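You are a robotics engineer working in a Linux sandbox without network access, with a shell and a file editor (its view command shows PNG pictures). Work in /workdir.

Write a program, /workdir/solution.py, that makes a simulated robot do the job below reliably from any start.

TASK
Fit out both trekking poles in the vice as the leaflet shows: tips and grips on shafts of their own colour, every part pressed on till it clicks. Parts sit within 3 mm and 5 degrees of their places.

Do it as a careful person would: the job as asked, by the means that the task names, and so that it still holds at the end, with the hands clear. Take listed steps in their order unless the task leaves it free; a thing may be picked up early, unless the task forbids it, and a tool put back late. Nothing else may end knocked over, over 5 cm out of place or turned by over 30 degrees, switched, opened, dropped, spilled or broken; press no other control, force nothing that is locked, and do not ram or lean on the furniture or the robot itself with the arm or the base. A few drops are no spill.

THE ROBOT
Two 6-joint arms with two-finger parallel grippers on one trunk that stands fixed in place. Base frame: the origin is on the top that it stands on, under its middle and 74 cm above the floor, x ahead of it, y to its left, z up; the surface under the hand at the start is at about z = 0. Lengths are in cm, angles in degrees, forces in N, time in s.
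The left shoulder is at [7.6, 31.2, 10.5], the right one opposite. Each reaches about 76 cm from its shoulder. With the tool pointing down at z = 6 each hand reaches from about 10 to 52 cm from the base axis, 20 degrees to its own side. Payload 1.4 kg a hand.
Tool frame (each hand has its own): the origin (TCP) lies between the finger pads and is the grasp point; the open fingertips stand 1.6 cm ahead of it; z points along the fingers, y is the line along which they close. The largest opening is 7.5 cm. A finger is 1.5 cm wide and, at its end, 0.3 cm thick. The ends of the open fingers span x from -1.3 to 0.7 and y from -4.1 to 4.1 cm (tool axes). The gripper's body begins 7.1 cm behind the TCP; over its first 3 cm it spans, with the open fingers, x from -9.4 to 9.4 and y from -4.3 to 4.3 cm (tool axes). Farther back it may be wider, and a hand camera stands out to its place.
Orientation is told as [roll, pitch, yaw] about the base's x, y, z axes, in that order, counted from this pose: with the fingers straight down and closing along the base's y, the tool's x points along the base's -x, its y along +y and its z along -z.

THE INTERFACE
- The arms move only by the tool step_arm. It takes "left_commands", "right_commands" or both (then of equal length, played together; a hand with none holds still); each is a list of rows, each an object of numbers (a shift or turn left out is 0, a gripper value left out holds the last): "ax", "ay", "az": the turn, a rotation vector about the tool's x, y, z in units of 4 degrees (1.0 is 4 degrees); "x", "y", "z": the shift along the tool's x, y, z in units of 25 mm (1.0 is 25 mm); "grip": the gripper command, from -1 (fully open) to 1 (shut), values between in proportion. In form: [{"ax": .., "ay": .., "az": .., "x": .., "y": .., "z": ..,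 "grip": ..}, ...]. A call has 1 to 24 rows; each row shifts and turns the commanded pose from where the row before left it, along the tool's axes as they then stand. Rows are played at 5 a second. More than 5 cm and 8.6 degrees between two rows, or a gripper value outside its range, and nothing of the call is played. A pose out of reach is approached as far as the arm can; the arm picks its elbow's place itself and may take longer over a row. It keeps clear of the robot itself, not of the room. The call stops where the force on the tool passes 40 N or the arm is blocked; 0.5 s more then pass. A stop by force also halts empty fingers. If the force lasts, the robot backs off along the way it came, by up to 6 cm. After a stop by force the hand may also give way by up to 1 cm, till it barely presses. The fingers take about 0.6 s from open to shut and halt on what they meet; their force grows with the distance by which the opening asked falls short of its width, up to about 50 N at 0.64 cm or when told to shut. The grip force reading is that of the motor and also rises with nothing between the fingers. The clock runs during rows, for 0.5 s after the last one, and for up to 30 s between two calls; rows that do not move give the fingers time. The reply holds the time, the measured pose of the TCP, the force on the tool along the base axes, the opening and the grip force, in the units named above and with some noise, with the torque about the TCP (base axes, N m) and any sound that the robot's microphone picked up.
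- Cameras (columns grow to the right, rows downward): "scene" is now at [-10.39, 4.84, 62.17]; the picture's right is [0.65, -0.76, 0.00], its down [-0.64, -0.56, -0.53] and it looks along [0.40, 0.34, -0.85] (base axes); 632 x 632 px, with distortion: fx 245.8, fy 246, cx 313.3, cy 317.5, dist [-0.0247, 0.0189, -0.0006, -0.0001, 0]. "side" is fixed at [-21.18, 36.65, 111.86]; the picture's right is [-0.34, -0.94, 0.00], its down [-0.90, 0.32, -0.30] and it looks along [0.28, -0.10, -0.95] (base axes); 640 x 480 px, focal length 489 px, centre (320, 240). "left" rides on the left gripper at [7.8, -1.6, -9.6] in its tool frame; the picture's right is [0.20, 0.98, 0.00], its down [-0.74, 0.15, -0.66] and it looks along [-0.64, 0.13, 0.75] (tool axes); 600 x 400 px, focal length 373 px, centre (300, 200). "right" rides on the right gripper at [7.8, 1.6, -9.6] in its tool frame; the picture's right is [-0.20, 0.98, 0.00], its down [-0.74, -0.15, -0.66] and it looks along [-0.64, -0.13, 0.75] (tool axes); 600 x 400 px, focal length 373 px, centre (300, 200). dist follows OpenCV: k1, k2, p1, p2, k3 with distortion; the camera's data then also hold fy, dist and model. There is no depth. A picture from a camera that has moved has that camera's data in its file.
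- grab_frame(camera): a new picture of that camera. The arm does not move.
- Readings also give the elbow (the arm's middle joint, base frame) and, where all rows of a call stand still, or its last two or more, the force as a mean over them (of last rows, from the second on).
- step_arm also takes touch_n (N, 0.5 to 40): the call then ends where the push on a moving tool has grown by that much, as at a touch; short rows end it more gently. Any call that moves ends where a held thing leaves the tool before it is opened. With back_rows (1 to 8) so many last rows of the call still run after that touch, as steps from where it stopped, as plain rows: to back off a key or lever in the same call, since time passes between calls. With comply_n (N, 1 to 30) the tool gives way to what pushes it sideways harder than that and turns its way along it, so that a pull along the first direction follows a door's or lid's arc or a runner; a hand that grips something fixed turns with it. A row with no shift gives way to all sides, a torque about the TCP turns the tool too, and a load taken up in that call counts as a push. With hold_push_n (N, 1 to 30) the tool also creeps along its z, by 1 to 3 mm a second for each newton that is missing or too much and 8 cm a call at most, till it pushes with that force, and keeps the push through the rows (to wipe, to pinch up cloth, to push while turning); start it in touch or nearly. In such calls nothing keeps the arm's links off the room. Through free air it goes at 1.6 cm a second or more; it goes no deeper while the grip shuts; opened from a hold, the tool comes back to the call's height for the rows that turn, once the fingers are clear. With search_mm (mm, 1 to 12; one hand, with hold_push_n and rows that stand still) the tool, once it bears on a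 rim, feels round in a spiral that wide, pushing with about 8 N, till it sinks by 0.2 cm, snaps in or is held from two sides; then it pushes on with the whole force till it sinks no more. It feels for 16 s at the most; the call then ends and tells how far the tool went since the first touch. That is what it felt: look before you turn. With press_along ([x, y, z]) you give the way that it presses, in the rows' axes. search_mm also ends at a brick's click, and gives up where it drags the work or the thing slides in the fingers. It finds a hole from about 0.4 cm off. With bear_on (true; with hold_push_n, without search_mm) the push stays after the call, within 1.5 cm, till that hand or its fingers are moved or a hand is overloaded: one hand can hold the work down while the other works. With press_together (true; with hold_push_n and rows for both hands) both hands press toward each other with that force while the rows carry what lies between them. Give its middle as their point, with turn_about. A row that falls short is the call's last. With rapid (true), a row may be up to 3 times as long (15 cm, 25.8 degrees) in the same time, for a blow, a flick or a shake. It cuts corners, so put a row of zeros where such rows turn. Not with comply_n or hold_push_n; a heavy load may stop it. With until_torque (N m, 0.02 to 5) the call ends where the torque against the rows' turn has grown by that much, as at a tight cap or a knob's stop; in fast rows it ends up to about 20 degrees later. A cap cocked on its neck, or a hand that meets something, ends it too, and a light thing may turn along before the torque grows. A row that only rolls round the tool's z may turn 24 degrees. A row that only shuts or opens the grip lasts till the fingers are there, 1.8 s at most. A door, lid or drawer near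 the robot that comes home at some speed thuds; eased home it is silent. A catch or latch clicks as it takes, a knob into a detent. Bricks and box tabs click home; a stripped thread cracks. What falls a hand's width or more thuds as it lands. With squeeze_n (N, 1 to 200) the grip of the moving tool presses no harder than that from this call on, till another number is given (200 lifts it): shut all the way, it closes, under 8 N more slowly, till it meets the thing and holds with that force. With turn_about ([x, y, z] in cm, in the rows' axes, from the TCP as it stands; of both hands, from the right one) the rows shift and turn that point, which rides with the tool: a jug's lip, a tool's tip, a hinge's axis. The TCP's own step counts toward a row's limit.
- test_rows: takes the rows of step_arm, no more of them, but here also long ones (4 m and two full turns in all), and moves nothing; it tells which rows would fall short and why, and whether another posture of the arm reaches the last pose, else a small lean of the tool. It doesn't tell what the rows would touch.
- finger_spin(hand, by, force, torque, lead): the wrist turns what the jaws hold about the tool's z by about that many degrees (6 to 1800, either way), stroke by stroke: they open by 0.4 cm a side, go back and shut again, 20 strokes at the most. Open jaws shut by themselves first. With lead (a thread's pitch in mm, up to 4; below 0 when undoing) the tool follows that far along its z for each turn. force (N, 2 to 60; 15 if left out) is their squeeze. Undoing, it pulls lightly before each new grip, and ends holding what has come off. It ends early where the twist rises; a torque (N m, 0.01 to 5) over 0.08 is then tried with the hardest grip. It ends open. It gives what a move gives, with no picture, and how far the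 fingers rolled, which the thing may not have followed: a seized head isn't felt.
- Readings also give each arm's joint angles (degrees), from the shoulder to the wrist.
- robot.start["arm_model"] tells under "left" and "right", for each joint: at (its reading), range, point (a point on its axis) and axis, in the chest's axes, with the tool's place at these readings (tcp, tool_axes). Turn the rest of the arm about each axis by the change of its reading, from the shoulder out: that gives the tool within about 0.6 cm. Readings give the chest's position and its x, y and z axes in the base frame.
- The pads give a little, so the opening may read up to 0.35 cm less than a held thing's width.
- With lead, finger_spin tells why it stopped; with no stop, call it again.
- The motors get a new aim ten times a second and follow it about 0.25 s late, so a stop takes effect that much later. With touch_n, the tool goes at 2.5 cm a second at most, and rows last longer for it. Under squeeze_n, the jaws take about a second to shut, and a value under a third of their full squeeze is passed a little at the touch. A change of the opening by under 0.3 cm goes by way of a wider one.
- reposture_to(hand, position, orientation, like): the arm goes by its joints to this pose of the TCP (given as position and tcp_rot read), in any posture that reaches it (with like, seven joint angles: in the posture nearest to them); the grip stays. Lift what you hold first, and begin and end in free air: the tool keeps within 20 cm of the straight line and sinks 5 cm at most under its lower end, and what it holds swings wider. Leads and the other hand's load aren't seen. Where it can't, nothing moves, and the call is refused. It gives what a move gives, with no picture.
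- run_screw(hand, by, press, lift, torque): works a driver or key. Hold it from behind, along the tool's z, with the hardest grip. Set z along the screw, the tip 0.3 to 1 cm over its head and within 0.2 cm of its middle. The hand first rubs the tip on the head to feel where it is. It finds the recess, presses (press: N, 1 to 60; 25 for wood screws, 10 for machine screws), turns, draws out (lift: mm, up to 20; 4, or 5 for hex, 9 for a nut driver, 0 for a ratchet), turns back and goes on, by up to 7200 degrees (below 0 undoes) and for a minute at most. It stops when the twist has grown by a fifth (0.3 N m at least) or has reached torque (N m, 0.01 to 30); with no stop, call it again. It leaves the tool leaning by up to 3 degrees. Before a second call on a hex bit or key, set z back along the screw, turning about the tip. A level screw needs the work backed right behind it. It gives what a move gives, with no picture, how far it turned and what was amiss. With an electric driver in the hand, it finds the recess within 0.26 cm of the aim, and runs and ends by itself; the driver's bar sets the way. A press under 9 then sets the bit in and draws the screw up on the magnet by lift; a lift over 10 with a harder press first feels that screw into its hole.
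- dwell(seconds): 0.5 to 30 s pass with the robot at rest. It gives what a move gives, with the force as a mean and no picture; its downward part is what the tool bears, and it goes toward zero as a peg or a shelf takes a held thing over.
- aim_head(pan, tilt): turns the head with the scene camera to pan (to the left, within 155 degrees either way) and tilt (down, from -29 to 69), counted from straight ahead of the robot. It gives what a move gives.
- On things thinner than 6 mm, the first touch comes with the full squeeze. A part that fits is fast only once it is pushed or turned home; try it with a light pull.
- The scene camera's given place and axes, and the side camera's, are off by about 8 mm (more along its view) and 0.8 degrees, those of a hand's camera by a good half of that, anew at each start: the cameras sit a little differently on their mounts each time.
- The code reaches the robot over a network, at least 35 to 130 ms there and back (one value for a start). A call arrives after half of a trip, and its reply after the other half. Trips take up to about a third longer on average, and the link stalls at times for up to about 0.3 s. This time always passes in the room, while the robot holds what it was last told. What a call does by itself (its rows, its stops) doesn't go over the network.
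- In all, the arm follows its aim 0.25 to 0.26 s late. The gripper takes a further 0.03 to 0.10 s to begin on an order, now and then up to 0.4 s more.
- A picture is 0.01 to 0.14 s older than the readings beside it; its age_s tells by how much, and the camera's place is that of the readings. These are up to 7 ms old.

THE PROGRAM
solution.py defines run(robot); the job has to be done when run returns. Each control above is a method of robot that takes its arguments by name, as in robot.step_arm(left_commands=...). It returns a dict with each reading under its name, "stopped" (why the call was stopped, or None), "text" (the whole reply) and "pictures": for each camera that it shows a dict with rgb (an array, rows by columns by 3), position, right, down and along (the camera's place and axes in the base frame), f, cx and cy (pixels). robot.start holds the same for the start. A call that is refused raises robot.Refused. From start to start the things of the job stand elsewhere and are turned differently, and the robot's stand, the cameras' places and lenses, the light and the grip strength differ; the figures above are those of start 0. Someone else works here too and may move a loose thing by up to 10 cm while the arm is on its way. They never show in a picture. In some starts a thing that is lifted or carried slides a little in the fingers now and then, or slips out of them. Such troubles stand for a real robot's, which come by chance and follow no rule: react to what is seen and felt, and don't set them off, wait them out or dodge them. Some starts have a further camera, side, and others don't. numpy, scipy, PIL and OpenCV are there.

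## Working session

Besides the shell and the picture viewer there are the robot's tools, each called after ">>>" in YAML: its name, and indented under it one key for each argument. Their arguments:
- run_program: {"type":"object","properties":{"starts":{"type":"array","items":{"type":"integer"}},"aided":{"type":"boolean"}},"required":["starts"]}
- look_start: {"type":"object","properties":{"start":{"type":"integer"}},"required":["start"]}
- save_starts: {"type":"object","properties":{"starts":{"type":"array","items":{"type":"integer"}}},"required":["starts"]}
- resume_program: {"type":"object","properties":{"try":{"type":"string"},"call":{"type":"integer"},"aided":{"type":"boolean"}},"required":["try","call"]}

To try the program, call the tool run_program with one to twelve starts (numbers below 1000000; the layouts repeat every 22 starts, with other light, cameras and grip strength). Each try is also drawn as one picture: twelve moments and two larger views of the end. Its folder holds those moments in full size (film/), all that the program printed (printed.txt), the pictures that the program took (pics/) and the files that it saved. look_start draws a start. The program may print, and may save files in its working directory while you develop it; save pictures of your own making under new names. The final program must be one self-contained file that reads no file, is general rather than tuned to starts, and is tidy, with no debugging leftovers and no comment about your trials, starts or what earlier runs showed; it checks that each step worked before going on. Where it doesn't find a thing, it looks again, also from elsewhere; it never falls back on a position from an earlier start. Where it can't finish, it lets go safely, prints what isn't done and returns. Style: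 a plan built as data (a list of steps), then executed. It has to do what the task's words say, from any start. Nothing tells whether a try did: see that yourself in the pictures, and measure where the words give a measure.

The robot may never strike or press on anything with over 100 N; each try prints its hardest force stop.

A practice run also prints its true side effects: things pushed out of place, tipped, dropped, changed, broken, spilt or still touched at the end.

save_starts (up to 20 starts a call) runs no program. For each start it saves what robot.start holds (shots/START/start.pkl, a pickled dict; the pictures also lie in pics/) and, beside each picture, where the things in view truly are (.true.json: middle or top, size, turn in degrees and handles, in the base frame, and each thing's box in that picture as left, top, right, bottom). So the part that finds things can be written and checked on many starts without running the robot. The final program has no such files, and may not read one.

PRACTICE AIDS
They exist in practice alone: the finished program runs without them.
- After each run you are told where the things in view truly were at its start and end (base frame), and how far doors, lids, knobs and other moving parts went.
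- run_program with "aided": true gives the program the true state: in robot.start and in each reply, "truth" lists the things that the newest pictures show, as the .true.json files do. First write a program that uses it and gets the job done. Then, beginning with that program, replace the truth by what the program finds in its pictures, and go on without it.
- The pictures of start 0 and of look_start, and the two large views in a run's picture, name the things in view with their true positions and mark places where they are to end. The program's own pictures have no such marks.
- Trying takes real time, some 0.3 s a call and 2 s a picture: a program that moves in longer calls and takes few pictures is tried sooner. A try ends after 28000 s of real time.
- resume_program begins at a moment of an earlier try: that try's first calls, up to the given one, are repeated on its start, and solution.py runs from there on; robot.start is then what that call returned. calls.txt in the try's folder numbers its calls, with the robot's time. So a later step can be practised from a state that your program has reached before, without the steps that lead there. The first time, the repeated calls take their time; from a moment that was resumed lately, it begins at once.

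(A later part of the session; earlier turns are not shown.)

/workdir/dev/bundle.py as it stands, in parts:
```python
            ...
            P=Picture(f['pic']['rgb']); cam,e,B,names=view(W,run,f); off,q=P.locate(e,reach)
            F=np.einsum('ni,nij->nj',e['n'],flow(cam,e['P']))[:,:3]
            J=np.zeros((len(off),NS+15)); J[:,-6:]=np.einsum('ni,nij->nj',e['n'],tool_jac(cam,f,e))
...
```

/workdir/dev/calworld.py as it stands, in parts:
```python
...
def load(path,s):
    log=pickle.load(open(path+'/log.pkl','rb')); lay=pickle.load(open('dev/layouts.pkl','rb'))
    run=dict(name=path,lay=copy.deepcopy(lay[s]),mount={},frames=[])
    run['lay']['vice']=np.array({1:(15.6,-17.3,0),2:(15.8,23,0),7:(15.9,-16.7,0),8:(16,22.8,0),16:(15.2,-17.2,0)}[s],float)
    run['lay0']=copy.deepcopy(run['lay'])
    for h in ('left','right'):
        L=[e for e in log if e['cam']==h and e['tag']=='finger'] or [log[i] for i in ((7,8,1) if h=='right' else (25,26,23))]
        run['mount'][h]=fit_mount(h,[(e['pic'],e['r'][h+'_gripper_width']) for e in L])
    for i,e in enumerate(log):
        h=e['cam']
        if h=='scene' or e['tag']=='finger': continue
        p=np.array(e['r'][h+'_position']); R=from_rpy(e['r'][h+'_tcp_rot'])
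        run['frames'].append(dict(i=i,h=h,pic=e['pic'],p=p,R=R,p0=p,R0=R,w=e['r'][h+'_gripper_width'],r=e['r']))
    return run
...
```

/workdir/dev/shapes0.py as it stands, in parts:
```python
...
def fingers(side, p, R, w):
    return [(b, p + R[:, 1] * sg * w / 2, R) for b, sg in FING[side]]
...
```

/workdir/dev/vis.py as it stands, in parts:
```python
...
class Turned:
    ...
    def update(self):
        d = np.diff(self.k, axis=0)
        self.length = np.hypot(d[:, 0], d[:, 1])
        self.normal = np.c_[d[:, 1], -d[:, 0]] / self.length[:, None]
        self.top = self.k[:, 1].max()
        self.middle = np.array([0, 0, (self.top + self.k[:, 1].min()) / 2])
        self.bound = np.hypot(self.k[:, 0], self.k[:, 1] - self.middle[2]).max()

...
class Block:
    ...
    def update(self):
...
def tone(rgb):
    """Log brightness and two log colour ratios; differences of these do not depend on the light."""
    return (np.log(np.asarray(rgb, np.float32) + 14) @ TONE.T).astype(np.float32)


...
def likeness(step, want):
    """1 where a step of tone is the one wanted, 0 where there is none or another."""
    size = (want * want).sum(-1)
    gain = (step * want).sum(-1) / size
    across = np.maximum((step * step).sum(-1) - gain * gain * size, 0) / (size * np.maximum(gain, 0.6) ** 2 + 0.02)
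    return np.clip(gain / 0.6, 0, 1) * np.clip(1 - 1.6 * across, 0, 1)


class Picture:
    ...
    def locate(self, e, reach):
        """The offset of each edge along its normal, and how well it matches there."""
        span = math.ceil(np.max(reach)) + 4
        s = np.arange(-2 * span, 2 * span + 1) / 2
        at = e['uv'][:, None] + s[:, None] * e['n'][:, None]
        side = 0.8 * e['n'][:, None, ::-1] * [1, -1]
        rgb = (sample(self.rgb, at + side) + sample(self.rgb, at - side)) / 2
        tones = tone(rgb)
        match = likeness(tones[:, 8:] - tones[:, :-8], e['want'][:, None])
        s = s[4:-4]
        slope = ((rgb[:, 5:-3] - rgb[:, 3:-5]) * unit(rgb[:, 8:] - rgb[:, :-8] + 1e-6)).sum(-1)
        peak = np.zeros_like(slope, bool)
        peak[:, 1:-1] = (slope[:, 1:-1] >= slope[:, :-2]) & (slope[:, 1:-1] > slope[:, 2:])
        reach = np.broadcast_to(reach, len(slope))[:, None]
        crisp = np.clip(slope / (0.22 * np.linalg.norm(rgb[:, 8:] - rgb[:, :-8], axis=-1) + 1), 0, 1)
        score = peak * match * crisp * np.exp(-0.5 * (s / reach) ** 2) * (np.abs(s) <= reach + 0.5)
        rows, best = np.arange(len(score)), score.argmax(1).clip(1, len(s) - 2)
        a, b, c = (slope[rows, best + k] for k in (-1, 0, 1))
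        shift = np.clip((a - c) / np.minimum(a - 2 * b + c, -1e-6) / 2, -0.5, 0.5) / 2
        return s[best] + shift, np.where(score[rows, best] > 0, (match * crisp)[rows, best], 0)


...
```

```bash
mkdir -p /workdir/src; cd /workdir/src; cat > p1_geometry.py <<'E'
"""Fits out the two trekking poles in the vice.

The arm next to the vice does the whole job. Its readings are too coarse for a press fit, so each
picture of its hand camera is matched against a solid model of the bench. A Kalman filter keeps what
the pictures tell: the arm's errors, where the vice and the boards stand, and how a part sits in the
fingers. Lengths are in cm and angles in degrees; rotation vectors are in radians.
"""
import itertools
import math
from dataclasses import dataclass

import cv2
import numpy as np
from scipy.spatial import ConvexHull
from scipy.spatial.transform import Rotation


class Trouble(Exception):
    """A step has not worked."""


# ---------------------------------------------------------------- poses, as 4 x 4 matrices

DOWN = np.diag([-1.0, 1.0, -1.0, 1.0])
UP = np.array([0.0, 0.0, 1.0])


def shift(x=0.0, y=0.0, z=0.0):
    T = np.eye(4)
    T[:3, 3] = x, y, z
    return T


def turn(axis, angle):
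    i, j = {'x': (1, 2), 'y': (2, 0), 'z': (0, 1)}[axis]
    T = np.eye(4)
    T[i, i] = T[j, j] = math.cos(math.radians(angle))
    T[j, i] = math.sin(math.radians(angle))
    T[i, j] = -T[j, i]
    return T


def standing(x, y, yaw):
    return shift(x, y) @ turn('z', yaw)


def pointing(position, yaw, lean):
    """A tool pose with the fingers down, their tips leaning out toward yaw."""
    return shift(*position) @ turn('z', yaw) @ turn('y', -lean) @ DOWN


def inverse(T):
    U = np.eye(4)
    U[:3, :3] = T[:3, :3].T
    U[:3, 3] = -T[:3, 3] @ T[:3, :3]
    return U


def nudge(T, step):
    """T, shifted by step[:3] and turned about its own origin by step[3:]."""
    U = np.eye(4)
    U[:3, :3] = cv2.Rodrigues(np.array(step[3:], float))[0] @ T[:3, :3]
    U[:3, 3] = T[:3, 3] + step[:3]
    return U


def between(A, B):
    """The step that nudges A onto B."""
    return np.r_[B[:3, 3] - A[:3, 3], Rotation.from_matrix(B[:3, :3] @ A[:3, :3].T).as_rotvec()]


def apart(A, B):
    """The distance and the angle between two poses."""
    step = between(A, B)
    return np.linalg.norm(step[:3]), math.degrees(np.linalg.norm(step[3:]))


def moved(T, points):
    return np.asarray(points, float) @ T[:3, :3].T + T[:3, 3]


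def unit(v):
    return v / (np.linalg.norm(v, axis=-1, keepdims=True) + 1e-12)


def bearing(v):
    return math.degrees(math.atan2(v[1], v[0]))


def grid(*axes):
    return np.array(list(itertools.product(*axes)), float)


def spread(x, y, z, roll, pitch, yaw):
    """Standard deviations of a pose."""
    return np.r_[x, y, z, np.radians([roll, pitch, yaw])]


# ---------------------------------------------------------------- the arm's joints

class Linkage:
    """The nominal kinematics of one arm."""

    LIMITS = np.array([[-148, 173], [-88, 118], [2, 175], [-88, 88], [2, 178], [-118, 118]], float)
    HOME = np.array([0, 25, 72.5, 82.5, 90, 0], float)
    SHOULDER, UPPER, FORE, DROP, HAND = (2.0, 0, 10.5), 26.4, (24.5, 0, 6.0), 7.4, (4.4, 0, 16.63)

    def __init__(self, side):
        self.sign = 1 if side == 'left' else -1
        self.base = np.array([6.0, 30.0 * self.sign, 0.0])

    def links(self, q):
        """The frames of the column, the upper arm, the forearm, the wrist and the tool."""
        column = shift(*self.base) @ turn('z', -self.sign * q[0])
        upper = column @ shift(*self.SHOULDER) @ turn('y', q[1])
        fore = upper @ shift(z=self.UPPER) @ turn('y', q[2] - 90)
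        wrist = fore @ shift(*self.FORE) @ turn('y', q[3] - 90)
        hand = wrist @ shift(z=-self.DROP) @ turn('x', self.sign * (q[4] - 90)) @ turn('z', self.sign * q[5])
        return [column, upper, fore, wrist, hand @ DOWN @ shift(*self.HAND)]

    def joints(self, T):
        """The joint angles for a tool pose, or None where the arm is too short."""
        wrist = moved(T, np.negative(self.HAND)) - self.base
        swing = bearing(wrist)
        M = turn('z', -swing) @ T @ DOWN
        pitch = math.atan2(M[0, 2], M[2, 2])
        out = math.hypot(wrist[0], wrist[1]) - self.SHOULDER[0] + self.DROP * math.sin(pitch)
        high = wrist[2] - self.SHOULDER[2] + self.DROP * math.cos(pitch)
        span = math.hypot(out, high)
        cos = (self.UPPER ** 2 + span ** 2 - np.dot(self.FORE, self.FORE)) / (2 * self.UPPER * span)
        if abs(cos) > 1:
            return None
        upper = math.atan2(out, high) - math.acos(cos)
        fore = math.atan2(out - self.UPPER * math.sin(upper), high - self.UPPER * math.cos(upper))
        fore += math.atan2(self.FORE[2], self.FORE[0])
        wag = math.asin(np.clip(-M[1, 2], -1, 1))
        return np.degrees([-self.sign * math.radians(swing), upper, fore - upper, pitch + math.pi - fore,
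                           math.pi / 2 + self.sign * wag, self.sign * math.atan2(M[1, 0], M[1, 1])])

    def leeway(self, q):
        """How far the joints are from their ends."""
        return -99 if q is None else min((q - self.LIMITS[:, 0]).min(), (self.LIMITS[:, 1] - q).min())

    def bent(self, q, errors):
        """The links of the real arm: its joints are offset (6) and sag (3), its base is tilted (2) and shifted (3)."""
        column, upper, fore, wrist, tool = self.links(q)
        out = lambda T: T[:3, 3] @ column[:3, 0]
        weights = [(0.1, (out(upper) + out(fore)) / 2), (0.1, (out(fore) + out(wrist)) / 2),
                   (0.08, out(wrist @ shift(z=-self.DROP))), (0.07, out(tool @ shift(-4.4, 0, -8.6)))]
        torques = [sum(w * (at - out(joint)) for w, at in weights[i:]) for i, joint in enumerate((upper, fore, wrist))]
        q = q + errors[:6] + np.r_[0, errors[6:9] * torques, 0, 0]
        stand = shift(*self.base + errors[11:]) @ turn('x', errors[9]) @ turn('y', errors[10]) @ shift(*-self.base)
        return [stand @ link for link in self.links(q)]
E
cat > p2_solids.py <<'E'


# ---------------------------------------------------------------- solids

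PAINTS = {'table': (205, 170, 115), 'board': (135, 85, 48), 'vice': (92, 100, 106), 'paper': (215, 208, 190),
          'red': (180, 35, 28), 'blue': (38, 85, 160), 'steel': (190, 180, 160), 'black': (36, 34, 33),
          'grey': (80, 78, 76), 'robot': (62, 57, 52)}
PAINT = {name: i for i, name in enumerate(PAINTS)}
RGB = np.array(list(PAINTS.values()), float)


class Turned:
    """A solid of revolution about z, from knots (radius, height[, paint of the band that follows])."""

    def __init__(self, paint, *knots):
        self.knots = np.array([k[:2] for k in knots], float)
        self.paint = np.array([PAINT[k[2] if len(k) > 2 else paint] for k in knots[:-1]])
        step = np.diff(self.knots, axis=0)
        self.length = np.hypot(*step.T)
        self.normal = np.c_[step[:, 1], -step[:, 0]] / self.length[:, None]
        self.top = self.knots[:, 1].max()
        self.middle = np.array([0, 0, self.top / 2])
        self.bound = np.hypot(self.knots[:, 0], self.knots[:, 1] - self.top / 2).max()
        rings = np.concatenate([np.linspace(a, b, math.ceil(n / 1.2), endpoint=False)
                                for a, b, n in zip(self.knots, self.knots[1:], self.length)])
        self.cloud = np.array([(r * math.cos(a), r * math.sin(a), z)
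                               for r, z in rings for a in np.arange(0, 2 * math.pi, 1 / max(r, 0.7))])

    def hit(self, eye, rays):
        """Distance, paint and normal where rays from the eye first meet the solid."""
        (r0, z0), (dr, dz) = self.knots[:-1].T, np.diff(self.knots, axis=0).T
        flat = np.abs(dz) < 1e-4
        slope = dr / np.where(flat, 1, dz)
        at_eye, rate = r0 + slope * (eye[2] - z0), slope * rays[:, 2:]
        a = (rays[:, :2] ** 2).sum(1)[:, None] - rate ** 2
        b = (rays[:, :2] @ eye[:2])[:, None] - at_eye * rate
        c = eye[:2] @ eye[:2] - at_eye ** 2
        with np.errstate(invalid='ignore', divide='ignore'):
            t = np.where(flat, (z0 - eye[2]) / rays[:, 2:], (-b - np.sign(dz) * np.sqrt(b * b - a * c)) / a)
            r = np.hypot(eye[0] + t * rays[:, :1], eye[1] + t * rays[:, 1:2])
            share = np.where(flat, (r - r0) / dr, (eye[2] + t * rays[:, 2:] - z0) / dz)
            t = np.where((share >= 0) & (share <= 1) & (t > 0), t, np.inf)
        band, t = t.argmin(1), t.min(1)
        out = unit(eye[:2] + np.where(np.isfinite(t), t, 0)[:, None] * rays[:, :2])
        return t, self.paint[band], np.c_[out * self.normal[band, :1], self.normal[band, 1]]

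    def edges(self, eye, gap):
        """Points and tangents of the outline, the creases and the borders of paints, as the eye sees them."""
        away, facing = math.hypot(eye[0], eye[1]) + 1e-9, math.atan2(eye[1], eye[0])
        with np.errstate(invalid='ignore', divide='ignore'):
            cos = (self.normal * (self.knots[:-1] - [0, eye[2]])).sum(1) / (self.normal[:, 0] * away)
        found = []
        for i in np.flatnonzero(np.abs(cos) < 1):
            n = max(1, round(self.length[i] / gap))
            found += [(i + (k + 0.5) / n, facing + sign * math.acos(cos[i]), 1) for k in range(n) for sign in (-1, 1)]
        for i in range(1, len(self.knots) - 1):
            (r, z), below, above = self.knots[i], self.normal[i - 1], self.normal[i]
            n = max(8, round(2 * math.pi * r / gap))
            angles = 2 * math.pi * (np.arange(n) + 0.5) / n
            view = np.c_[away * np.cos(angles) - r, np.full(n, eye[2] - z)]
            lower, upper = view @ below > 0, view @ above > 0
            seen = (lower != upper) & (below[0] * above[1] > below[1] * above[0])
            if self.paint[i] != self.paint[i - 1] or below @ above < 0.3:
                seen |= lower & upper
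            found += [(i, facing + angle, 0) for angle in angles[seen]]
        place, angle, upright = np.array(found).T
        i = place.astype(int)
        step = self.knots[i + 1] - self.knots[i]
        r, z = (self.knots[i] + (place - i)[:, None] * step).T
        c, s = np.cos(angle), np.sin(angle)
        along = np.where(upright[:, None], np.c_[step[:, 0] * c, step[:, 0] * s, step[:, 1]], np.c_[-s, c, 0 * c])
        return np.c_[r * c, r * s, z], unit(along)


class Block:
    """A convex solid, from its corners."""

    def __init__(self, paint, corners):
        self.corners, self.paint = np.array(corners, float), PAINT[paint]
        hull = ConvexHull(self.corners)
        self.planes = hull.equations
        low, high = self.corners.min(0), self.corners.max(0)
        self.middle = (low + high) / 2
        self.bound = np.linalg.norm(self.corners - self.middle, axis=1).max()
        self.ridges = [(*self.corners[np.delete(hull.simplices[f], j)], f, g)
                       for f, near in enumerate(hull.neighbors) for j, g in enumerate(near)
                       if f < g and self.planes[f, :3] @ self.planes[g, :3] < 0.99999]
        cloud = grid(*(np.linspace(a, b, math.ceil((b - a) / 2) + 1) for a, b in zip(low, high)))
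        self.cloud = cloud[(self.gap(cloud) < 0.3) & (self.gap(cloud + 2 * UP) > 0.3)]

    def gap(self, points):
        """How far points lie outside, at least."""
        return (points @ self.planes[:, :3].T + self.planes[:, 3]).max(1)

    def hit(self, eye, rays):
        rate = rays @ self.planes[:, :3].T
        t = -(self.planes[:, :3] @ eye + self.planes[:, 3]) / np.where(rate == 0, 1e-12, rate)
        enter = np.where(rate < 0, t, -np.inf)
        near, far = enter.max(1), np.where(rate >= 0, t, np.inf).min(1)
        return (np.where((near < far) & (near > 0), near, np.inf), np.full(len(rays), self.paint),
                self.planes[enter.argmax(1), :3])

    def edges(self, eye, gap):
        front = self.planes[:, :3] @ eye + self.planes[:, 3] > 0
        points, along = [], []
        for a, b, f, g in self.ridges:
            if front[f] != front[g] or (front[f] and self.planes[f, :3] @ self.planes[g, :3] < 0.3):
                n = max(1, round(np.linalg.norm(b - a) / gap / 2))
                points.append(a + np.outer((np.arange(n) + 0.5) / n, b - a))
                along.append(np.tile(unit(b - a), (n, 1)))
        return np.concatenate(points), np.concatenate(along)


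def box(paint, xs, ys, zs):
    return Block(paint, grid(xs, ys, zs))
E
cat > p3_bench.py <<'E'


# ---------------------------------------------------------------- what stands on the bench

@dataclass
class Thing:
    shape: object
    frame: str
    at: np.ndarray


COLOURS = ('red', 'blue')
VICE_TOP, STUB_TOP, BOARD_TOP = 3.2, 7.5, 1.0
STUBS = {('red', 'thin'): 13.5, ('red', 'thick'): 4.5, ('blue', 'thin'): -4.5, ('blue', 'thick'): -13.5}
PEGS = {'tip': (-1, -3), 'basket': (4.5, 3), 'foot': (-2, 3), 'grip': (5.5, -3), 'cap': (-6.8, -0.5)}


def part_shapes(colour):
    return {
        'tip': Turned(colour, (0, 0), (1.13, 0), (1.13, 1.11), (0.8, 1.11), (0.8, 2.74), (0.52, 4.67),
                      (0.49, 6.59), (0.22, 6.59, 'grey'), (0.22, 7.16, 'grey'), (0, 7.16)),
        'basket': Turned('black', (0.78, 0), (1.25, 0), (2.5, 0.8), (2.5, 1.2), (1.25, 1.0), (1.25, 1.6),
                         (0.78, 1.6), (0.78, 0)),
        'foot': Turned('grey', (0, 0), (0.93, 0), (1.1, 2.19), (1.27, 2.39), (1.27, 3.32), (1.09, 3.61), (0, 3.61)),
        'grip': Turned(colour, (0, 0), (1.7, 0), (1.81, 0.19), (1.81, 0.64), (1.46, 1.8), (1.5, 3.41), (1.59, 5.93),
                       (1.54, 7.49), (1.4, 9.44), (1.65, 10.99), (0.79, 10.99), (0.79, 11.78), (0.65, 11.9), (0, 11.9)),
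        'cap': Turned('black', (0, 0), (1.65, 0), (1.77, 0.26), (1.77, 1.15), (1.58, 1.56), (1.02, 1.86), (0, 2.01))}


def stub_shape(colour, r):
    return Turned(colour, (0, 0), (r + 0.4, 0), (r + 0.4, 0.2), (r, 0.2), (r, 2.57, 'steel'), (r, 4.16, 'steel'),
                  (r - 0.13, 4.31, 'steel'), (0, 4.31))


def peg_place(colour, kind):
    x, y = PEGS[kind]
    return shift(x, y if colour == 'red' else -y, BOARD_TOP)


def bench():
    """All things by name, each in the frame that carries it."""
    leaflet = [(x, y, z) for x, z in ((-9.65, 0), (5, 26.5), (9.65, 0)) for y in (-21, 21)]
    things = {'vice': Thing(box('vice', (-2.37, 2.37), (-17.95, 17.95), (0, VICE_TOP)), 'vice', shift()),
              'leaflet': Thing(Block('paper', leaflet), 'leaflet', shift()),
              'head post': Thing(Turned('robot', (0, 0), (5.5, 0), (5.5, 3), (2.2, 4), (2.2, 45), (0, 45)), 'base', shift())}
    for (colour, size), y in STUBS.items():
        things[f'{colour} {size} stub'] = Thing(stub_shape(colour, 0.59 if size == 'thin' else 0.89), 'vice', shift(0, y, VICE_TOP))
    for colour in COLOURS:
        things[f'{colour} board'] = Thing(box('board', (-9.44, 9.44), (-6.42, 6.42), (0, BOARD_TOP)), colour, shift())
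        for kind, shape in part_shapes(colour).items():
            things[f'{colour} {kind}'] = Thing(shape, colour, peg_place(colour, kind))
    return things


class Body:
    """The solids of one arm."""

    # sections of a finger: z, front x, back x, inner y, outer y
    FINGER = [(1.58, 0.69, -0.53, 0, 0.28), (-1.03, 0.67, -2.76, 0.065, 0.755), (-4.35, 0.7, -5.84, 0.305, 2.11),
              (-6.2, 0.9, -8.7, 0.4, 2.3)]

    def __init__(self, sign):
        self.fingers = []
        for way in (1, -1):
            rings = [[(x, way * y, s[0]) for x in s[1:3] for y in s[3:]] for s in self.FINGER]
            self.fingers += [(Block('robot', a + b), way) for a, b in zip(rings, rings[1:])]
        self.rail = box('robot', (-9.4, 0.95), (-4.3, 4.3), (-10, -6.2))
        stalk = np.r_[grid((-1.5,), (-0.5, 0.5), (-14, -13)), grid((8,), (-0.5, 0.5), (-11, -10)) - (0, 1.7 * sign, 0)]
        self.hand = [self.rail, box('robot', (-7.4, -1.4), (-3, 3), (-20, -10)), Block('robot', stalk),
                     box('robot', (6.9, 10.1), (-1.4 - 1.75 * sign, 1.4 - 1.75 * sign), (-12.1, -8.9))]
        self.column = Turned('robot', (0, 0), (4, 0), (4, 13), (0, 14))
        self.upper = box('robot', (-3.3, 3.3), (-3.6, 3.6), (-3.3, 29.7))
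        self.fore = box('robot', (-3.3, 27.5), (-3.3, 3.3), (1.5, 9))

    def finger_solids(self, tool, opening):
        return [(block, tool @ shift(y=way * opening / 2)) for block, way in self.fingers]
E
cat > p4_pictures.py <<'E'


# ---------------------------------------------------------------- pictures

TONE = np.array([[0.3, 0.3, 0.3], [0.71, 0.0, -0.71], [0.41, -0.82, 0.41]], np.float32)


def tone(rgb):
    """Log brightness and two log colour ratios; differences of these do not depend on the light."""
    return np.log(np.asarray(rgb, np.float32) + 14) @ TONE.T


def sample(image, uv):
    where = (uv - 0.5).astype(np.float32).reshape(len(uv), -1, 2)
    return cv2.remap(image, where, None, cv2.INTER_LINEAR, borderMode=cv2.BORDER_REPLICATE).reshape(*uv.shape[:-1], -1)


def likeness(step, want):
    """1 where a step of tone is the one wanted, 0 where there is none or another."""
    size = (want * want).sum(-1)
    gain = (step * want).sum(-1) / size
    across = np.maximum((step * step).sum(-1) - gain * gain * size, 0) / (size * np.maximum(gain, 0.6) ** 2 + 0.02)
    return np.clip(gain / 0.6, 0, 1) * np.clip(1 - 1.6 * across, 0, 1)


def keep(table, rows):
    return {key: column[rows] for key, column in table.items()}


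def cast(solids, eye, rays):
    """What rays meet among solids [(shape, pose)] and the table: distance, index, paint and shaded colour."""
    depth = np.where(rays[:, 2] < -1e-3, -eye[2] / np.minimum(rays[:, 2], -1e-3), 1e4)
    who, paint, rise = np.full(len(rays), -1), np.zeros(len(rays), int), np.ones(len(rays))
    for index, (shape, T) in enumerate(solids):
        to = moved(T, shape.middle) - eye
        near = np.flatnonzero(to @ to - (rays @ to) ** 2 < shape.bound ** 2)
        if len(near):
            t, paints, normals = shape.hit(moved(inverse(T), eye), rays[near] @ T[:3, :3])
            first = t < depth[near]
            near = near[first]
            depth[near], who[near], paint[near], rise[near] = t[first], index, paints[first], normals[first] @ T[2, :3]
    return depth, who, paint, RGB[paint] * (0.75 + 0.25 * rise[:, None])


class Picture:
    """A picture with its lens. Poses of cameras have x to the right, y down and z along the view."""

    def __init__(self, shot):
        self.rgb = cv2.GaussianBlur(shot['rgb'].astype(np.float32), (0, 0), 0.6)
        self.tones, self.blurred = tone(self.rgb), {}
        self.size = np.array(self.rgb.shape[1::-1])
        self.focal, self.centre = np.array([shot['f'], shot.get('fy', shot['f'])]), np.array([shot['cx'], shot['cy']])
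        self.distortion = shot.get('dist', np.zeros(5))
        self.given = shift(*shot['position'])
        u, _, vt = np.linalg.svd(np.c_[shot['right'], shot['down'], shot['along']])
        self.given[:3, :3] = u @ vt

    def project(self, camera, points):
        """The pixels of points; those behind the camera fall far outside."""
        X = moved(inverse(camera), points)
        x, y = np.moveaxis(X[..., :2] / np.maximum(X[..., 2:], 1e-3), -1, 0)
        k1, k2, p1, p2, k3 = self.distortion
        r2 = np.minimum(x * x + y * y, 4)
        gain = 1 + r2 * (k1 + r2 * (k2 + r2 * k3))
        x, y = x * gain + 2 * p1 * x * y + p2 * (r2 + 2 * x * x), y * gain + p1 * (r2 + 2 * y * y) + 2 * p2 * x * y
        return np.stack([x, y], -1) * self.focal + self.centre

    def shows(self, uv, border=3):
        return ((uv > border) & (uv < self.size - border)).all(-1)

    def rays(self, camera, uv):
        return unit(np.c_[(uv - self.centre) / self.focal, np.ones(len(uv))]) @ camera[:3, :3].T

    def flow(self, camera, points):
        """How the pixels of points move as these shift and turn about the camera."""
        X = moved(inverse(camera), points)
        J = np.zeros((len(points), 2, 3))
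        J[:, 0, 0] = J[:, 1, 1] = 1
        J[:, :, 2] = -X[:, :2] / X[:, 2:]
        J = J * (self.focal / X[:, 2:])[..., None] @ camera[:3, :3].T
        return np.concatenate([J, np.cross((points - camera[:3, 3])[:, None], J)], -1)

    def outline(self, camera, solids, wanted, spacing=4.0):
        """The edges of the wanted solids that should show, each with its step of tone."""
        eye, found = camera[:3, 3], []
        for index in wanted:
            shape, T = solids[index]
            gap = spacing * max(np.linalg.norm(moved(T, shape.middle) - eye), 8) / self.focal[0]
            points, along = shape.edges(moved(inverse(T), eye), gap)
            found.append((np.full(len(points), index), moved(T, points), along @ T[:3, :3].T))
        e = dict(zip(('who', 'point', 'along'), map(np.concatenate, zip(*found))))
        e['uv'] = self.project(camera, e['point'])
        e = keep(e, self.shows(e['uv']))
        e['normal'] = unit(self.project(camera, e['point'] + 0.01 * e['along']) - e['uv'])[:, ::-1] * [1, -1]
        distance = np.linalg.norm(e['point'] - eye, axis=1)
        seen = cast(solids, eye, unit(e['point'] - eye))[0] > distance - 0.25
        own, colours = np.zeros(len(seen), bool), []
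        for side in (-1.3, 1.3):
            depth, who, paint, colour = cast(solids, eye, self.rays(camera, e['uv'] + side * e['normal']))
            mine = who == e['who']
            own |= mine
            seen &= (depth > distance - np.where(mine, 1.2, 0.3)) | (who < 0)
            colours.append(colour)
        e['want'] = tone(colours[1]) - tone(colours[0])
        return keep(e, seen & own & (np.linalg.norm(e['want'], axis=1) > 0.16))

    def agreement(self, edges, uv, blur):
        """How well the edges would match, were they at uv (candidates by edges by 2)."""
        if blur not in self.blurred:
            self.blurred[blur] = cv2.GaussianBlur(self.tones, (0, 0), blur)
        image, off = self.blurred[blur], edges['normal'] * (1.3 * blur + 0.7)
        return likeness(sample(image, uv + off) - sample(image, uv - off), 0.8 * edges['want']).mean(1)

    def locate(self, edges, reach):
        """The offset of each edge along its normal, and how well it matches there."""
        s = np.arange(-2 * reach - 8, 2 * reach + 9) / 2
        at = edges['uv'][:, None] + s[:, None] * edges['normal'][:, None]
        aside = 0.8 * edges['normal'][:, None, ::-1] * [1, -1]
        rgb = (sample(self.rgb, at + aside) + sample(self.rgb, at - aside)) / 2
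        tones, step, s = tone(rgb), rgb[:, 8:] - rgb[:, :-8], s[4:-4]
        slope = ((rgb[:, 5:-3] - rgb[:, 3:-5]) * unit(step)).sum(-1)
        crisp = np.clip(slope / (0.22 * np.linalg.norm(step, axis=-1) + 1), 0, 1)
        match = crisp * likeness(tones[:, 8:] - tones[:, :-8], edges['want'][:, None]) * (np.abs(s) <= reach + 0.5)
        match[:, 1:-1] *= (slope[:, 1:-1] >= slope[:, :-2]) & (slope[:, 1:-1] > slope[:, 2:])
        rows, best = np.arange(len(match)), (match * np.exp(-0.5 * (s / reach) ** 2)).argmax(1).clip(1, len(s) - 2)
        a, b, c = (slope[rows, best + k] for k in (-1, 0, 1))
        return s[best] + np.clip((a - c) / np.minimum(a - 2 * b + c, -1e-6), -1, 1) / 4, match[rows, best]


# ---------------------------------------------------------------- finding things from afar, by their colours

SHADES = {'table': (0, 0, 0), 'board': (-0.62, 0.18, 0.05), 'vice': (-0.5, -0.35, 0.04), 'red': (-0.66, 0.6, 0.44),
          'blue': (-0.58, -0.92, 0.04), 'paper': (0.2, -0.19, 0.03), 'dark': (-1.15, -0.27, 0.05)}
CELL = 0.5


def shade_maps(tones, table):
    """For each shade a map of where it shows. The shades count from the table's tone, the mode of `table`."""
    wood = table[(table[:, 1] > 0.12) & (table[:, 2] < 0)]
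    mode = np.median(wood if len(wood) > 20 else table, 0)
    for _ in range(4):
        near = table[np.linalg.norm((table - mode) * [0.5, 1, 1], axis=1) < 0.09]
        mode = near.mean(0) if len(near) else mode
    off = np.stack([(((tones - mode - np.float32(s)) * np.float32([0.45, 1, 1])) ** 2).sum(-1) for s in SHADES.values()])
    nearest = off.argmin(0)
    return {name: np.float32((nearest == i) & (off[i] < (0.45 if name in COLOURS else 0.17) ** 2))
            for i, name in enumerate(SHADES)}


def stencil(frame, kinds):
    """How a frame with these kinds of parts looks from afar: [(shade, height, points on that level, weight)]."""
    if frame == 'vice':
        along = np.arange(-16, 17, 2)
        return [('vice', 3, grid((-1.8, 1.8), along), 1.5), ('table', 0, grid((7,), along), 0.5),
                ('red', 3.6, grid((0,), (13.5, 4.5)), 0.5), ('blue', 3.6, grid((0,), (-13.5, -4.5)), 0.5)]
    if frame == 'leaflet':
        across = np.arange(-20, 21, 2.5)
        return ([('paper', z, grid((-9.6 + 0.55 * z,), across), 0.4) for z in (1, 4, 8, 13, 19, 25)]
                + [('table', z, grid((-9.6 + 0.55 * z,), (-22.5, 22.5)), 0.2) for z in (1, 4, 8)]
                + [('table', 0, grid((-11,), across), 1.0)])
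    rim = np.r_[grid((-8.7, 8.7), np.arange(-5.7, 6, 1.9)), grid(np.arange(-7, 8, 2), (-5.7, 5.7))]
    marks = {'tip': [(frame, 2.5)], 'basket': [('dark', 2)], 'foot': [], 'cap': [('dark', 2)],
             'grip': [(frame, z) for z in (3, 6, 9, 12)]}
    return ([('board', 1, rim, 2.0), ('board', 1, grid((-4.5, 1.5), (-4, 0, 4)), 0.5), ('table', 0.5, rim * (1.22, 1.32), 1.5)]
            + [(shade, z, peg_place(frame, kind)[None, :2, 3], 0.25) for kind in kinds for shade, z in marks[kind]])


def find(picture, camera, layers, area, yaws):
    """Where in the area (x0, x1, y0, y1) a stencil fits best: x, y, yaw and a score from 0 to 1."""
    pad = math.ceil(max(np.hypot(*points.T).max() for _, _, points, _ in layers) / CELL) + 1
    xs, ys = (np.arange(round(a / CELL) - pad, round(b / CELL) + pad) * CELL for a, b in (area[:2], area[2:]))
    plane = np.stack(np.meshgrid(xs, ys, [0.0], indexing='ij'), -1)[:, :, 0]
    top = picture.project(camera, grid(np.arange(0, 36, 1.5), np.arange(-70, 70, 1.5), (0,)))
    top = top[picture.shows(top)]
    if len(top) < 20:
        return 0, 0, 0, 0
    shades = shade_maps(picture.tones, sample(picture.tones, top[:, None])[:, 0])
    levels = []
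    for shade, z, _, _ in layers:
        uv = np.float32(picture.project(camera, plane + z * UP).clip(-9, 999) - 0.5)
        levels.append(cv2.GaussianBlur(cv2.remap(shades[shade], uv, None, cv2.INTER_LINEAR, borderValue=0.3), (0, 0), 0.9))
    n, m, best = len(xs) - 2 * pad, len(ys) - 2 * pad, (-np.inf,)
    for yaw in yaws:
        score = 0
        for level, (_, _, points, weight) in zip(levels, layers):
            cells = np.rint(points @ turn('z', yaw)[:2, :2].T / CELL).astype(int) + pad
            score = score + weight * np.log(0.2 + 0.8 * sum(level[i:i + n, j:j + m] for i, j in cells) / len(cells))
        i, j = np.unravel_index(score.argmax(), score.shape)
        best = max(best, (score[i, j], xs[i + pad], ys[j + pad], yaw))
    return (*best[1:], math.exp(best[0] / sum(layer[3] for layer in layers)))
E
cat > p5_belief.py <<'E'


# ---------------------------------------------------------------- what is known, and how well

class Belief:
    """A Kalman filter over the arm's errors and the poses of the frames that carry things."""

    ARM = slice(0, 14)
    SLOTS = {name: slice(14 + 6 * i, 20 + 6 * i)
             for i, name in enumerate(('tool', 'camera', 'vice', 'red', 'blue', 'leaflet', 'part'))}
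    # The tool strays this much from the arm's model, and strays anew as the joints travel.
    STRAY = spread(0.06, 0.06, 0.06, 0.2, 0.2, 0.2)

    def __init__(self, linkage, reading, mount):
        self.linkage, self.body, self.things = linkage, Body(linkage.sign), bench()
        self.q, self.opening = linkage.joints(reading), 7.5
        self.random = np.random.default_rng(0)
        self.x, self.P, self.rests = np.zeros(56), np.zeros((56, 56)), {}
        self.x[:11] = 0, 0.4, 0, 2, 0, 0, 0.05, 0.05, 0.7, 0, -1
        self.loosen(self.ARM, [0.4, 0.6, 0.6, 2.3, 1.4, 2.8, 0.1, 0.1, 0.6, 0.5, 0.6, 0.7, 0.7, 0.5])
        # The readings are trimmed to be about right at the arm's home, which ties the shift to the other errors.
        home = lambda errors: linkage.bent(linkage.HOME, errors)[-1][:3, 3]
        tie = np.eye(56)
        tie[11:14, :11] = np.transpose([home(np.zeros(14)) - home(step) for step in np.eye(14)[:11]])
        self.x, self.P = tie @ self.x, tie @ self.P @ tie.T
        self.loosen(self.SLOTS['tool'], self.STRAY)
        self.attach('camera', 'tool', mount, spread(0.45, 0.35, 0.5, 0.4, 0.4, 0.4))

    def loosen(self, slot, deviations):
        self.P[slot, slot] += np.diag(np.square(deviations))

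    def attach(self, name, parent, rest, deviations):
        """Start a frame afresh, at a pose in its parent."""
        slot = self.SLOTS[name]
        self.rests[name] = parent, rest
        self.x[slot] = self.P[slot] = self.P[:, slot] = 0
        self.loosen(slot, deviations)

    def travel(self, reading, opening):
        """Follow the arm to a new reading."""
        q = self.linkage.joints(reading)
        slot, kept = self.SLOTS['tool'], 0.95 * math.exp(-np.abs(q - self.q).max() / 25)
        self.q, self.opening = q, opening
        self.x[slot] *= kept
        self.P[slot] *= kept
        self.P[:, slot] *= kept
        self.loosen(slot, self.STRAY * math.sqrt(1 - kept ** 2))

    def links(self, q, x):
        links = self.linkage.bent(q, x[self.ARM])
        return links[:-1] + [nudge(links[-1], x[self.SLOTS['tool']])]

    def frames(self, q=None, x=None):
        """The true pose of each frame, with the joints reading q."""
        q, x = self.q if q is None else q, self.x if x is None else x
        frames = dict(zip(('column', 'upper', 'fore', 'wrist', 'tool'), self.links(q, x)), base=shift())
        for name, slot in self.SLOTS.items():
            if name in self.rests:
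                parent, rest = self.rests[name]
                frames[name] = frames[parent] @ nudge(rest, x[slot])
        return frames

    def pose(self, name):
        """The true pose of a thing or a frame."""
        thing = self.things.get(name)
        return self.frames()[thing.frame] @ thing.at if thing else self.frames()[name]

    def joints_for(self, tool):
        """What the joints read when the tool is truly there; None if it cannot get there."""
        reading = tool
        for _ in range(4):
            q = self.linkage.joints(reading)
            if q is None:
                return None
            reading = nudge(reading, between(self.links(q, self.x)[-1], tool))
        q = self.linkage.joints(reading)
        return q if self.linkage.leeway(q) > 0.5 else None

    def solids(self, frames):
        """Everything that the hand camera may see, by name."""
        solids = {name: (thing.shape, frames[thing.frame] @ thing.at)
                  for name, thing in self.things.items() if thing.frame in frames}
        solids.update(enumerate(self.body.finger_solids(frames['tool'], self.opening)))
        solids.update(rail=(self.body.rail, frames['tool']), column=(self.body.column, frames['column']))
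        return solids

    def edges(self, picture, frame):
        """The edges that a frame should show, and how their pixels move with the state."""
        frames = self.frames()
        solids = self.solids(frames)
        names = [0, 1, 3, 4] if frame == 'tool' else [n for n, thing in self.things.items() if thing.frame == frame]
        e = picture.outline(frames['camera'], list(solids.values()), [list(solids).index(n) for n in names])
        e['name'] = np.array(list(solids), object)[e['who']]
        e['flow'] = picture.flow(frames['camera'], e['point'])
        return e

    def sway(self, frame):
        """How a frame shifts and turns about the camera with each number of the state."""
        def seen(x):
            frames = self.frames(x=x)
            return inverse(frames['camera']) @ frames[frame]
        camera, back = self.pose('camera'), inverse(seen(self.x))
        steps = [camera @ seen(self.x + 1e-4 * step) @ back for step in np.eye(len(self.x))]
        return np.transpose([between(camera, step) for step in steps]) / 1e-4

    def search(self, picture, e, sway, trust):
        """Move the state to where the edges fit best, by sampling what is uncertain about them."""
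        values, vectors = np.linalg.eigh(self.P)
        root = vectors * np.sqrt(np.maximum(values, 0)) * trust
        e = keep(e, self.random.permutation(len(e['uv']))[:200])
        _, sizes, ways = np.linalg.svd(e['flow'].reshape(-1, 6) @ sway @ root, full_matrices=False)
        sizes = sizes[:6] / math.sqrt(len(e['uv']))
        if sizes[0] < 2.5:
            return
        root = root @ ways[:6].T
        pixels = e['flow'].reshape(-1, 6) @ sway @ root
        mean, cov, count = np.zeros(6), np.eye(6), int(np.clip(np.prod(1 + sizes / 4) * 12, 500, 20000))
        for blur in (5, 4, 3, 2.5, 1.5):
            tries = self.random.multivariate_normal(mean, cov, count)
            score = picture.agreement(e, e['uv'] + (tries @ pixels.T).reshape(count, -1, 2), blur)
            best = tries[np.argsort(0.004 * (tries ** 2).sum(1) - score)[:30]]
            mean, cov, count = best.mean(0), np.cov(best.T) * 1.6, max(500, count // 4)
        self.x = self.x + root @ best[:10].mean(0)

    def fit(self, picture, frame, least=0.5):
        """Learn from the edges of a frame. Returns the share that matches, by thing; nothing if they do not fit."""
        before, sway = self.x, self.sway(frame)
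        for stage, reach in enumerate((None, None, 6, 4, 3, 2)):
            e = self.edges(picture, frame)
            if len(e['uv']) < 25:
                break
            if reach is None:
                self.search(picture, e, sway, 0.3 ** stage)
                continue
            offset, match = picture.locate(e, reach)
            J = np.einsum('ni,nij->nj', e['normal'], e['flow']) @ sway
            weight = match / (1 + (2 * offset / reach) ** 2) ** 2 / 4
            told = J.T @ (J * weight[:, None])
            P = self.P @ np.linalg.inv(np.eye(len(told)) + told @ self.P)
            self.x = before + P @ (J.T @ (weight * offset) + told @ (self.x - before))
        else:
            good = (match > 0.3) & (np.abs(offset) < 1.8)
            if good.mean() >= least:
                self.P = (P + P.T) / 2
                return {name: good[e['name'] == name].mean() for name in set(e['name'])}
        self.x = before
        return {}
E
cd /workdir; cat > dev/ld.py <<'E'
import glob,pickle,sys,time,os
for f in sorted(glob.glob('/workdir/src/p*.py')): exec(compile(open(f).read(),f,'exec'))
np.set_printoptions(precision=2,suppress=True,linewidth=200)
def reading_of(r,h):
    a=r[h+'_tcp_rot']; return shift(*r[h+'_position'])@turn('z',a[2])@turn('y',a[1])@turn('x',a[0])@DOWN
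E
cat > dev/t_find.py <<'E'
exec(open('dev/ld.py').read())
lay=pickle.load(open('dev/layouts.pkl','rb'))
for s in range(40):
    st=pickle.load(open(f'shots/{s}/start.pkl','rb')); P=Picture(st['pictures']['scene']); t=time.time(); o=[]
    v=find(P,P.given,stencil('vice',()),(5,40,-45,45),np.arange(-30,31,1.5))
    res={'vice':v,'leaflet':find(P,P.given,stencil('leaflet',()),(28,56,v[1]-25,v[1]+25),np.arange(-30,31,2))}
    for c,sg in (('red',1),('blue',-1)):
        res[c]=find(P,P.given,stencil(c,PEGS),(-5,40,*sorted((v[1]+sg*18,v[1]+sg*50))),np.arange(-60,61,4))
    print(s,' | '.join(f"{k} {np.array(r[:3])-lay[s][k]} {r[3]:.2f}" for k,r in res.items()),f'{time.time()-t:.1f}')
E
export OMP_NUM_THREADS=1; python3 dev/t_find.py
```

```text
0 vice [0. 0. 1.] 0.78 | leaflet [ 1.3 -5.7  2. ] 0.84 | red [-0.4  1.5 -5. ] 0.69 | blue [-0.2 -0.7 -4. ] 0.87 1.3
1 vice [ 0.  0. -2.] 0.81 | leaflet [-1.9  0.7 -1. ] 0.94 | red [-1.6  1.   0. ] 0.87 | blue [-2.   1.5  0. ] 0.61 1.4
2 vice [ 0.  -0.5  1. ] 0.71 | leaflet [ 0.7 -3.3 -1. ] 0.79 | red [ 0.8 -1.6  1. ] 0.81 | blue [ 0.7 -1.  -3. ] 0.87 1.4
3 vice [ 0.   0.  -0.5] 0.80 | leaflet [1.2 4.  3. ] 0.76 | red [0.  1.8 1. ] 0.87 | blue [-0.4  1.3 -1. ] 0.53 1.4
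4 vice [ 0.   0.  -0.5] 0.75 | leaflet [0.2 1.  1. ] 0.86 | red [-0.2  1.1  4. ] 0.75 | blue [ 0.5  0.5 -2. ] 0.88 1.4
5 vice [0. 0. 1.] 0.77 | leaflet [-0.1  0.1 -2. ] 0.75 | red [ 0.1 -0.8  1. ] 0.85 | blue [-0.2 -1.7 -6. ] 0.55 1.0
6 vice [0. 0. 1.] 0.85 | leaflet [ 0.  0. -1.] 0.95 | red [-1.3  0.3  2. ] 0.89 | blue [-0.9  0.   2. ] 0.57 0.9
7 vice [0. 0. 1.] 0.76 | leaflet [ 0.4  5.3 -1. ] 0.77 | red [-0.7  0.1  1. ] 0.88 | blue [-0.3  1.   0. ] 0.71 1.0
8 vice [0. 0. 1.] 0.72 | leaflet [-0.8 -0.3  2. ] 0.84 | red [-0.8  0.4  6. ] 0.79 | blue [-1.3  0.8 -2. ] 0.86 1.1
9 vice [ 0.5  0.  -0.5] 0.77 | leaflet [-0.9 -2.6  1. ] 0.81 | red [-1.3 -1.2  2. ] 0.66 | blue [-1.  -1.9 -1. ] 0.89 1.4
10 vice [ 0.   0.  -0.5] 0.73 | leaflet [ 1.8 -4.8 -1. ] 0.83 | red [0.5 0.6 4. ] 0.78 | blue [ 0.8  1.1 -2. ] 0.86 1.4
11 vice [ 0.  -0.5  1. ] 0.74 | leaflet [-0.1 -1.7 -1. ] 0.91 | red [ 0.4 -1.4  3. ] 0.85 | blue [-0.7 -1.1 -5. ] 0.88 1.4
12 vice [ 0.   0.  -0.5] 0.75 | leaflet [-0.3  0.   3. ] 0.84 | red [-0.1  0.4  1. ] 0.84 | blue [ 0.2  0.5 -5. ] 0.86 1.4
13 vice [ 0.5  0.  -2. ] 0.70 | leaflet [-2.1 -4.7  1. ] 0.76 | red [-0.8 -0.5  2. ] 0.79 | blue [-0.8  0.4 -4. ] 0.87 1.4
14 vice [ 0.   0.  -0.5] 0.60 | leaflet [ 4.7  8.6 -6. ] 0.74 | red [ 1.9  0.3 -2. ] 0.88 | blue [1.3 1.5 0. ] 0.81 1.4
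15 vice [ 0.  0. -2.] 0.83 | leaflet [ 2.  -1.5 -1. ] 0.80 | red [ 1.9 -0.7  0. ] 0.87 | blue [ 1.  -1.7 -9. ] 0.69 1.4
16 vice [ 0.   0.5 -0.5] 0.73 | leaflet [ 0.4  0.1 -3. ] 0.90 | red [0.7 0.4 1. ] 0.86 | blue [-0.7  1.8 -4. ] 0.78 1.4
17 vice [ 0.   0.  -0.5] 0.78 | leaflet [-0.5  0.6 -1. ] 0.84 | red [-0.8  0.4  2. ] 0.86 | blue [-0.5  0.5 -8. ] 0.66 1.4
18 vice [ 0.  0. -2.] 0.81 | leaflet [ 1.2 -0.9  1. ] 0.95 | red [ 0.9 -0.3  2. ] 0.82 | blue [  0.2  -1.1 -10. ] 0.52 1.4
19 vice [0. 0. 1.] 0.74 | leaflet [ 1.  -0.4  1. ] 0.77 | red [0.4 0.8 2. ] 0.83 | blue [ 0.  -0.5 -1. ] 0.87 1.4
20 vice [0.  0.5 1. ] 0.65 | leaflet [-0.9  6.2 -6. ] 0.77 | red [-0.6 -1.4 -1. ] 0.86 | blue [-0.6  1.2 -3. ] 0.71 1.4
21 vice [0.  0.5 1. ] 0.79 | leaflet [1.3 1.9 1. ] 0.85 | red [1.4 2.  2. ] 0.87 | blue [ 0.6  0.9 -6. ] 0.71 1.4
22 vice [ 0.  0. -2.] 0.74 | leaflet [ 1.8 -8.2  2. ] 0.83 | red [ 0.1 -0.5  7. ] 0.68 | blue [ 0.8 -0.2 -4. ] 0.86 1.4
23 vice [ 0.   0.  -0.5] 0.84 | leaflet [ 0.1  0.7 -3. ] 0.93 | red [-0.6  1.  -4. ] 0.88 | blue [-0.5  1.  -4. ] 0.61 1.3
24 vice [0. 0. 1.] 0.74 | leaflet [-0.3 -3.3 -1. ] 0.79 | red [ 0.8 -0.1  1. ] 0.81 | blue [-0.8  1.  -3. ] 0.86 1.4
25 vice [0. 0. 1.] 0.79 | leaflet [-0.3  2.   1. ] 0.78 | red [-1.5 -0.2 -3. ] 0.87 | blue [-1.4  0.8 -1. ] 0.53 1.3
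26 vice [ 0.   0.  -0.5] 0.73 | leaflet [0.2 1.  1. ] 0.87 | red [-0.7  1.1  4. ] 0.75 | blue [-0.5  1.  -2. ] 0.86 1.3
27 vice [0. 0. 1.] 0.81 | leaflet [ 0.9  1.6 -2. ] 0.76 | red [1.1 0.2 1. ] 0.86 | blue [ 0.8 -0.7 -6. ] 0.55 1.4
28 vice [0.  0.5 1. ] 0.82 | leaflet [ 0.  0. -1.] 0.96 | red [ 0.2 -1.7 -2. ] 0.87 | blue [ 1.1 -1.5  2. ] 0.56 1.5
29 vice [0. 0. 1.] 0.80 | leaflet [ 1.4  6.3 -1. ] 0.76 | red [0.3 0.6 1. ] 0.89 | blue [0.7 1.5 0. ] 0.71 1.3
30 vice [ 0.   0.  -0.5] 0.74 | leaflet [-1.8 -0.8  2. ] 0.83 | red [-1.8 -1.1  6. ] 0.80 | blue [-1.3 -0.2 -2. ] 0.86 1.3
31 vice [ 0.  -0.5  1. ] 0.73 | leaflet [ 2.1 -0.6 -1. ] 0.81 | red [2.2 0.3 2. ] 0.77 | blue [ 1.5  0.6 -1. ] 0.88 1.3
32 vice [ 0.   0.  -0.5] 0.75 | leaflet [ 1.3 -6.3 -1. ] 0.83 | red [ 0.5 -0.9 -4. ] 0.77 | blue [ 0.3  0.1 -2. ] 0.85 1.4
33 vice [0. 0. 1.] 0.71 | leaflet [ 0.4 -1.2 -1. ] 0.91 | red [ 0.4 -2.4  3. ] 0.85 | blue [ 0.3 -0.1 -1. ] 0.86 1.3
34 vice [ 0.5  0.  -2. ] 0.73 | leaflet [-0.3  0.   3. ] 0.84 | red [-0.6 -0.6  1. ] 0.85 | blue [-0.3  0.  -5. ] 0.86 1.3
35 vice [ 0.  0. -2.] 0.70 | leaflet [-0.1 -6.2  1. ] 0.75 | red [ 0.7 -0.5  2. ] 0.82 | blue [ 1.2 -0.6  0. ] 0.88 1.4
36 vice [0. 0. 1.] 0.62 | leaflet [ 3.2  9.6 -6. ] 0.75 | red [-0.6  0.8  2. ] 0.89 | blue [-0.2  1.  -4. ] 0.75 1.4
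37 vice [ 0.   0.5 -2. ] 0.84 | leaflet [-0.5 -1.5 -1. ] 0.84 | red [-0.6 -1.7  0. ] 0.87 | blue [-1.  -1.2 -9. ] 0.68 1.5
38 vice [ 0.   0.  -0.5] 0.78 | leaflet [ 1.4 -0.9  1. ] 0.90 | red [ 1.2 -0.1  1. ] 0.86 | blue [ 0.3 -0.2 -4. ] 0.79 1.3
39 vice [0. 0. 1.] 0.80 | leaflet [-0.5 -0.9 -1. ] 0.84 | red [-0.8 -0.6  2. ] 0.86 | blue [-1.  -1.5 -8. ] 0.67 1.4
```

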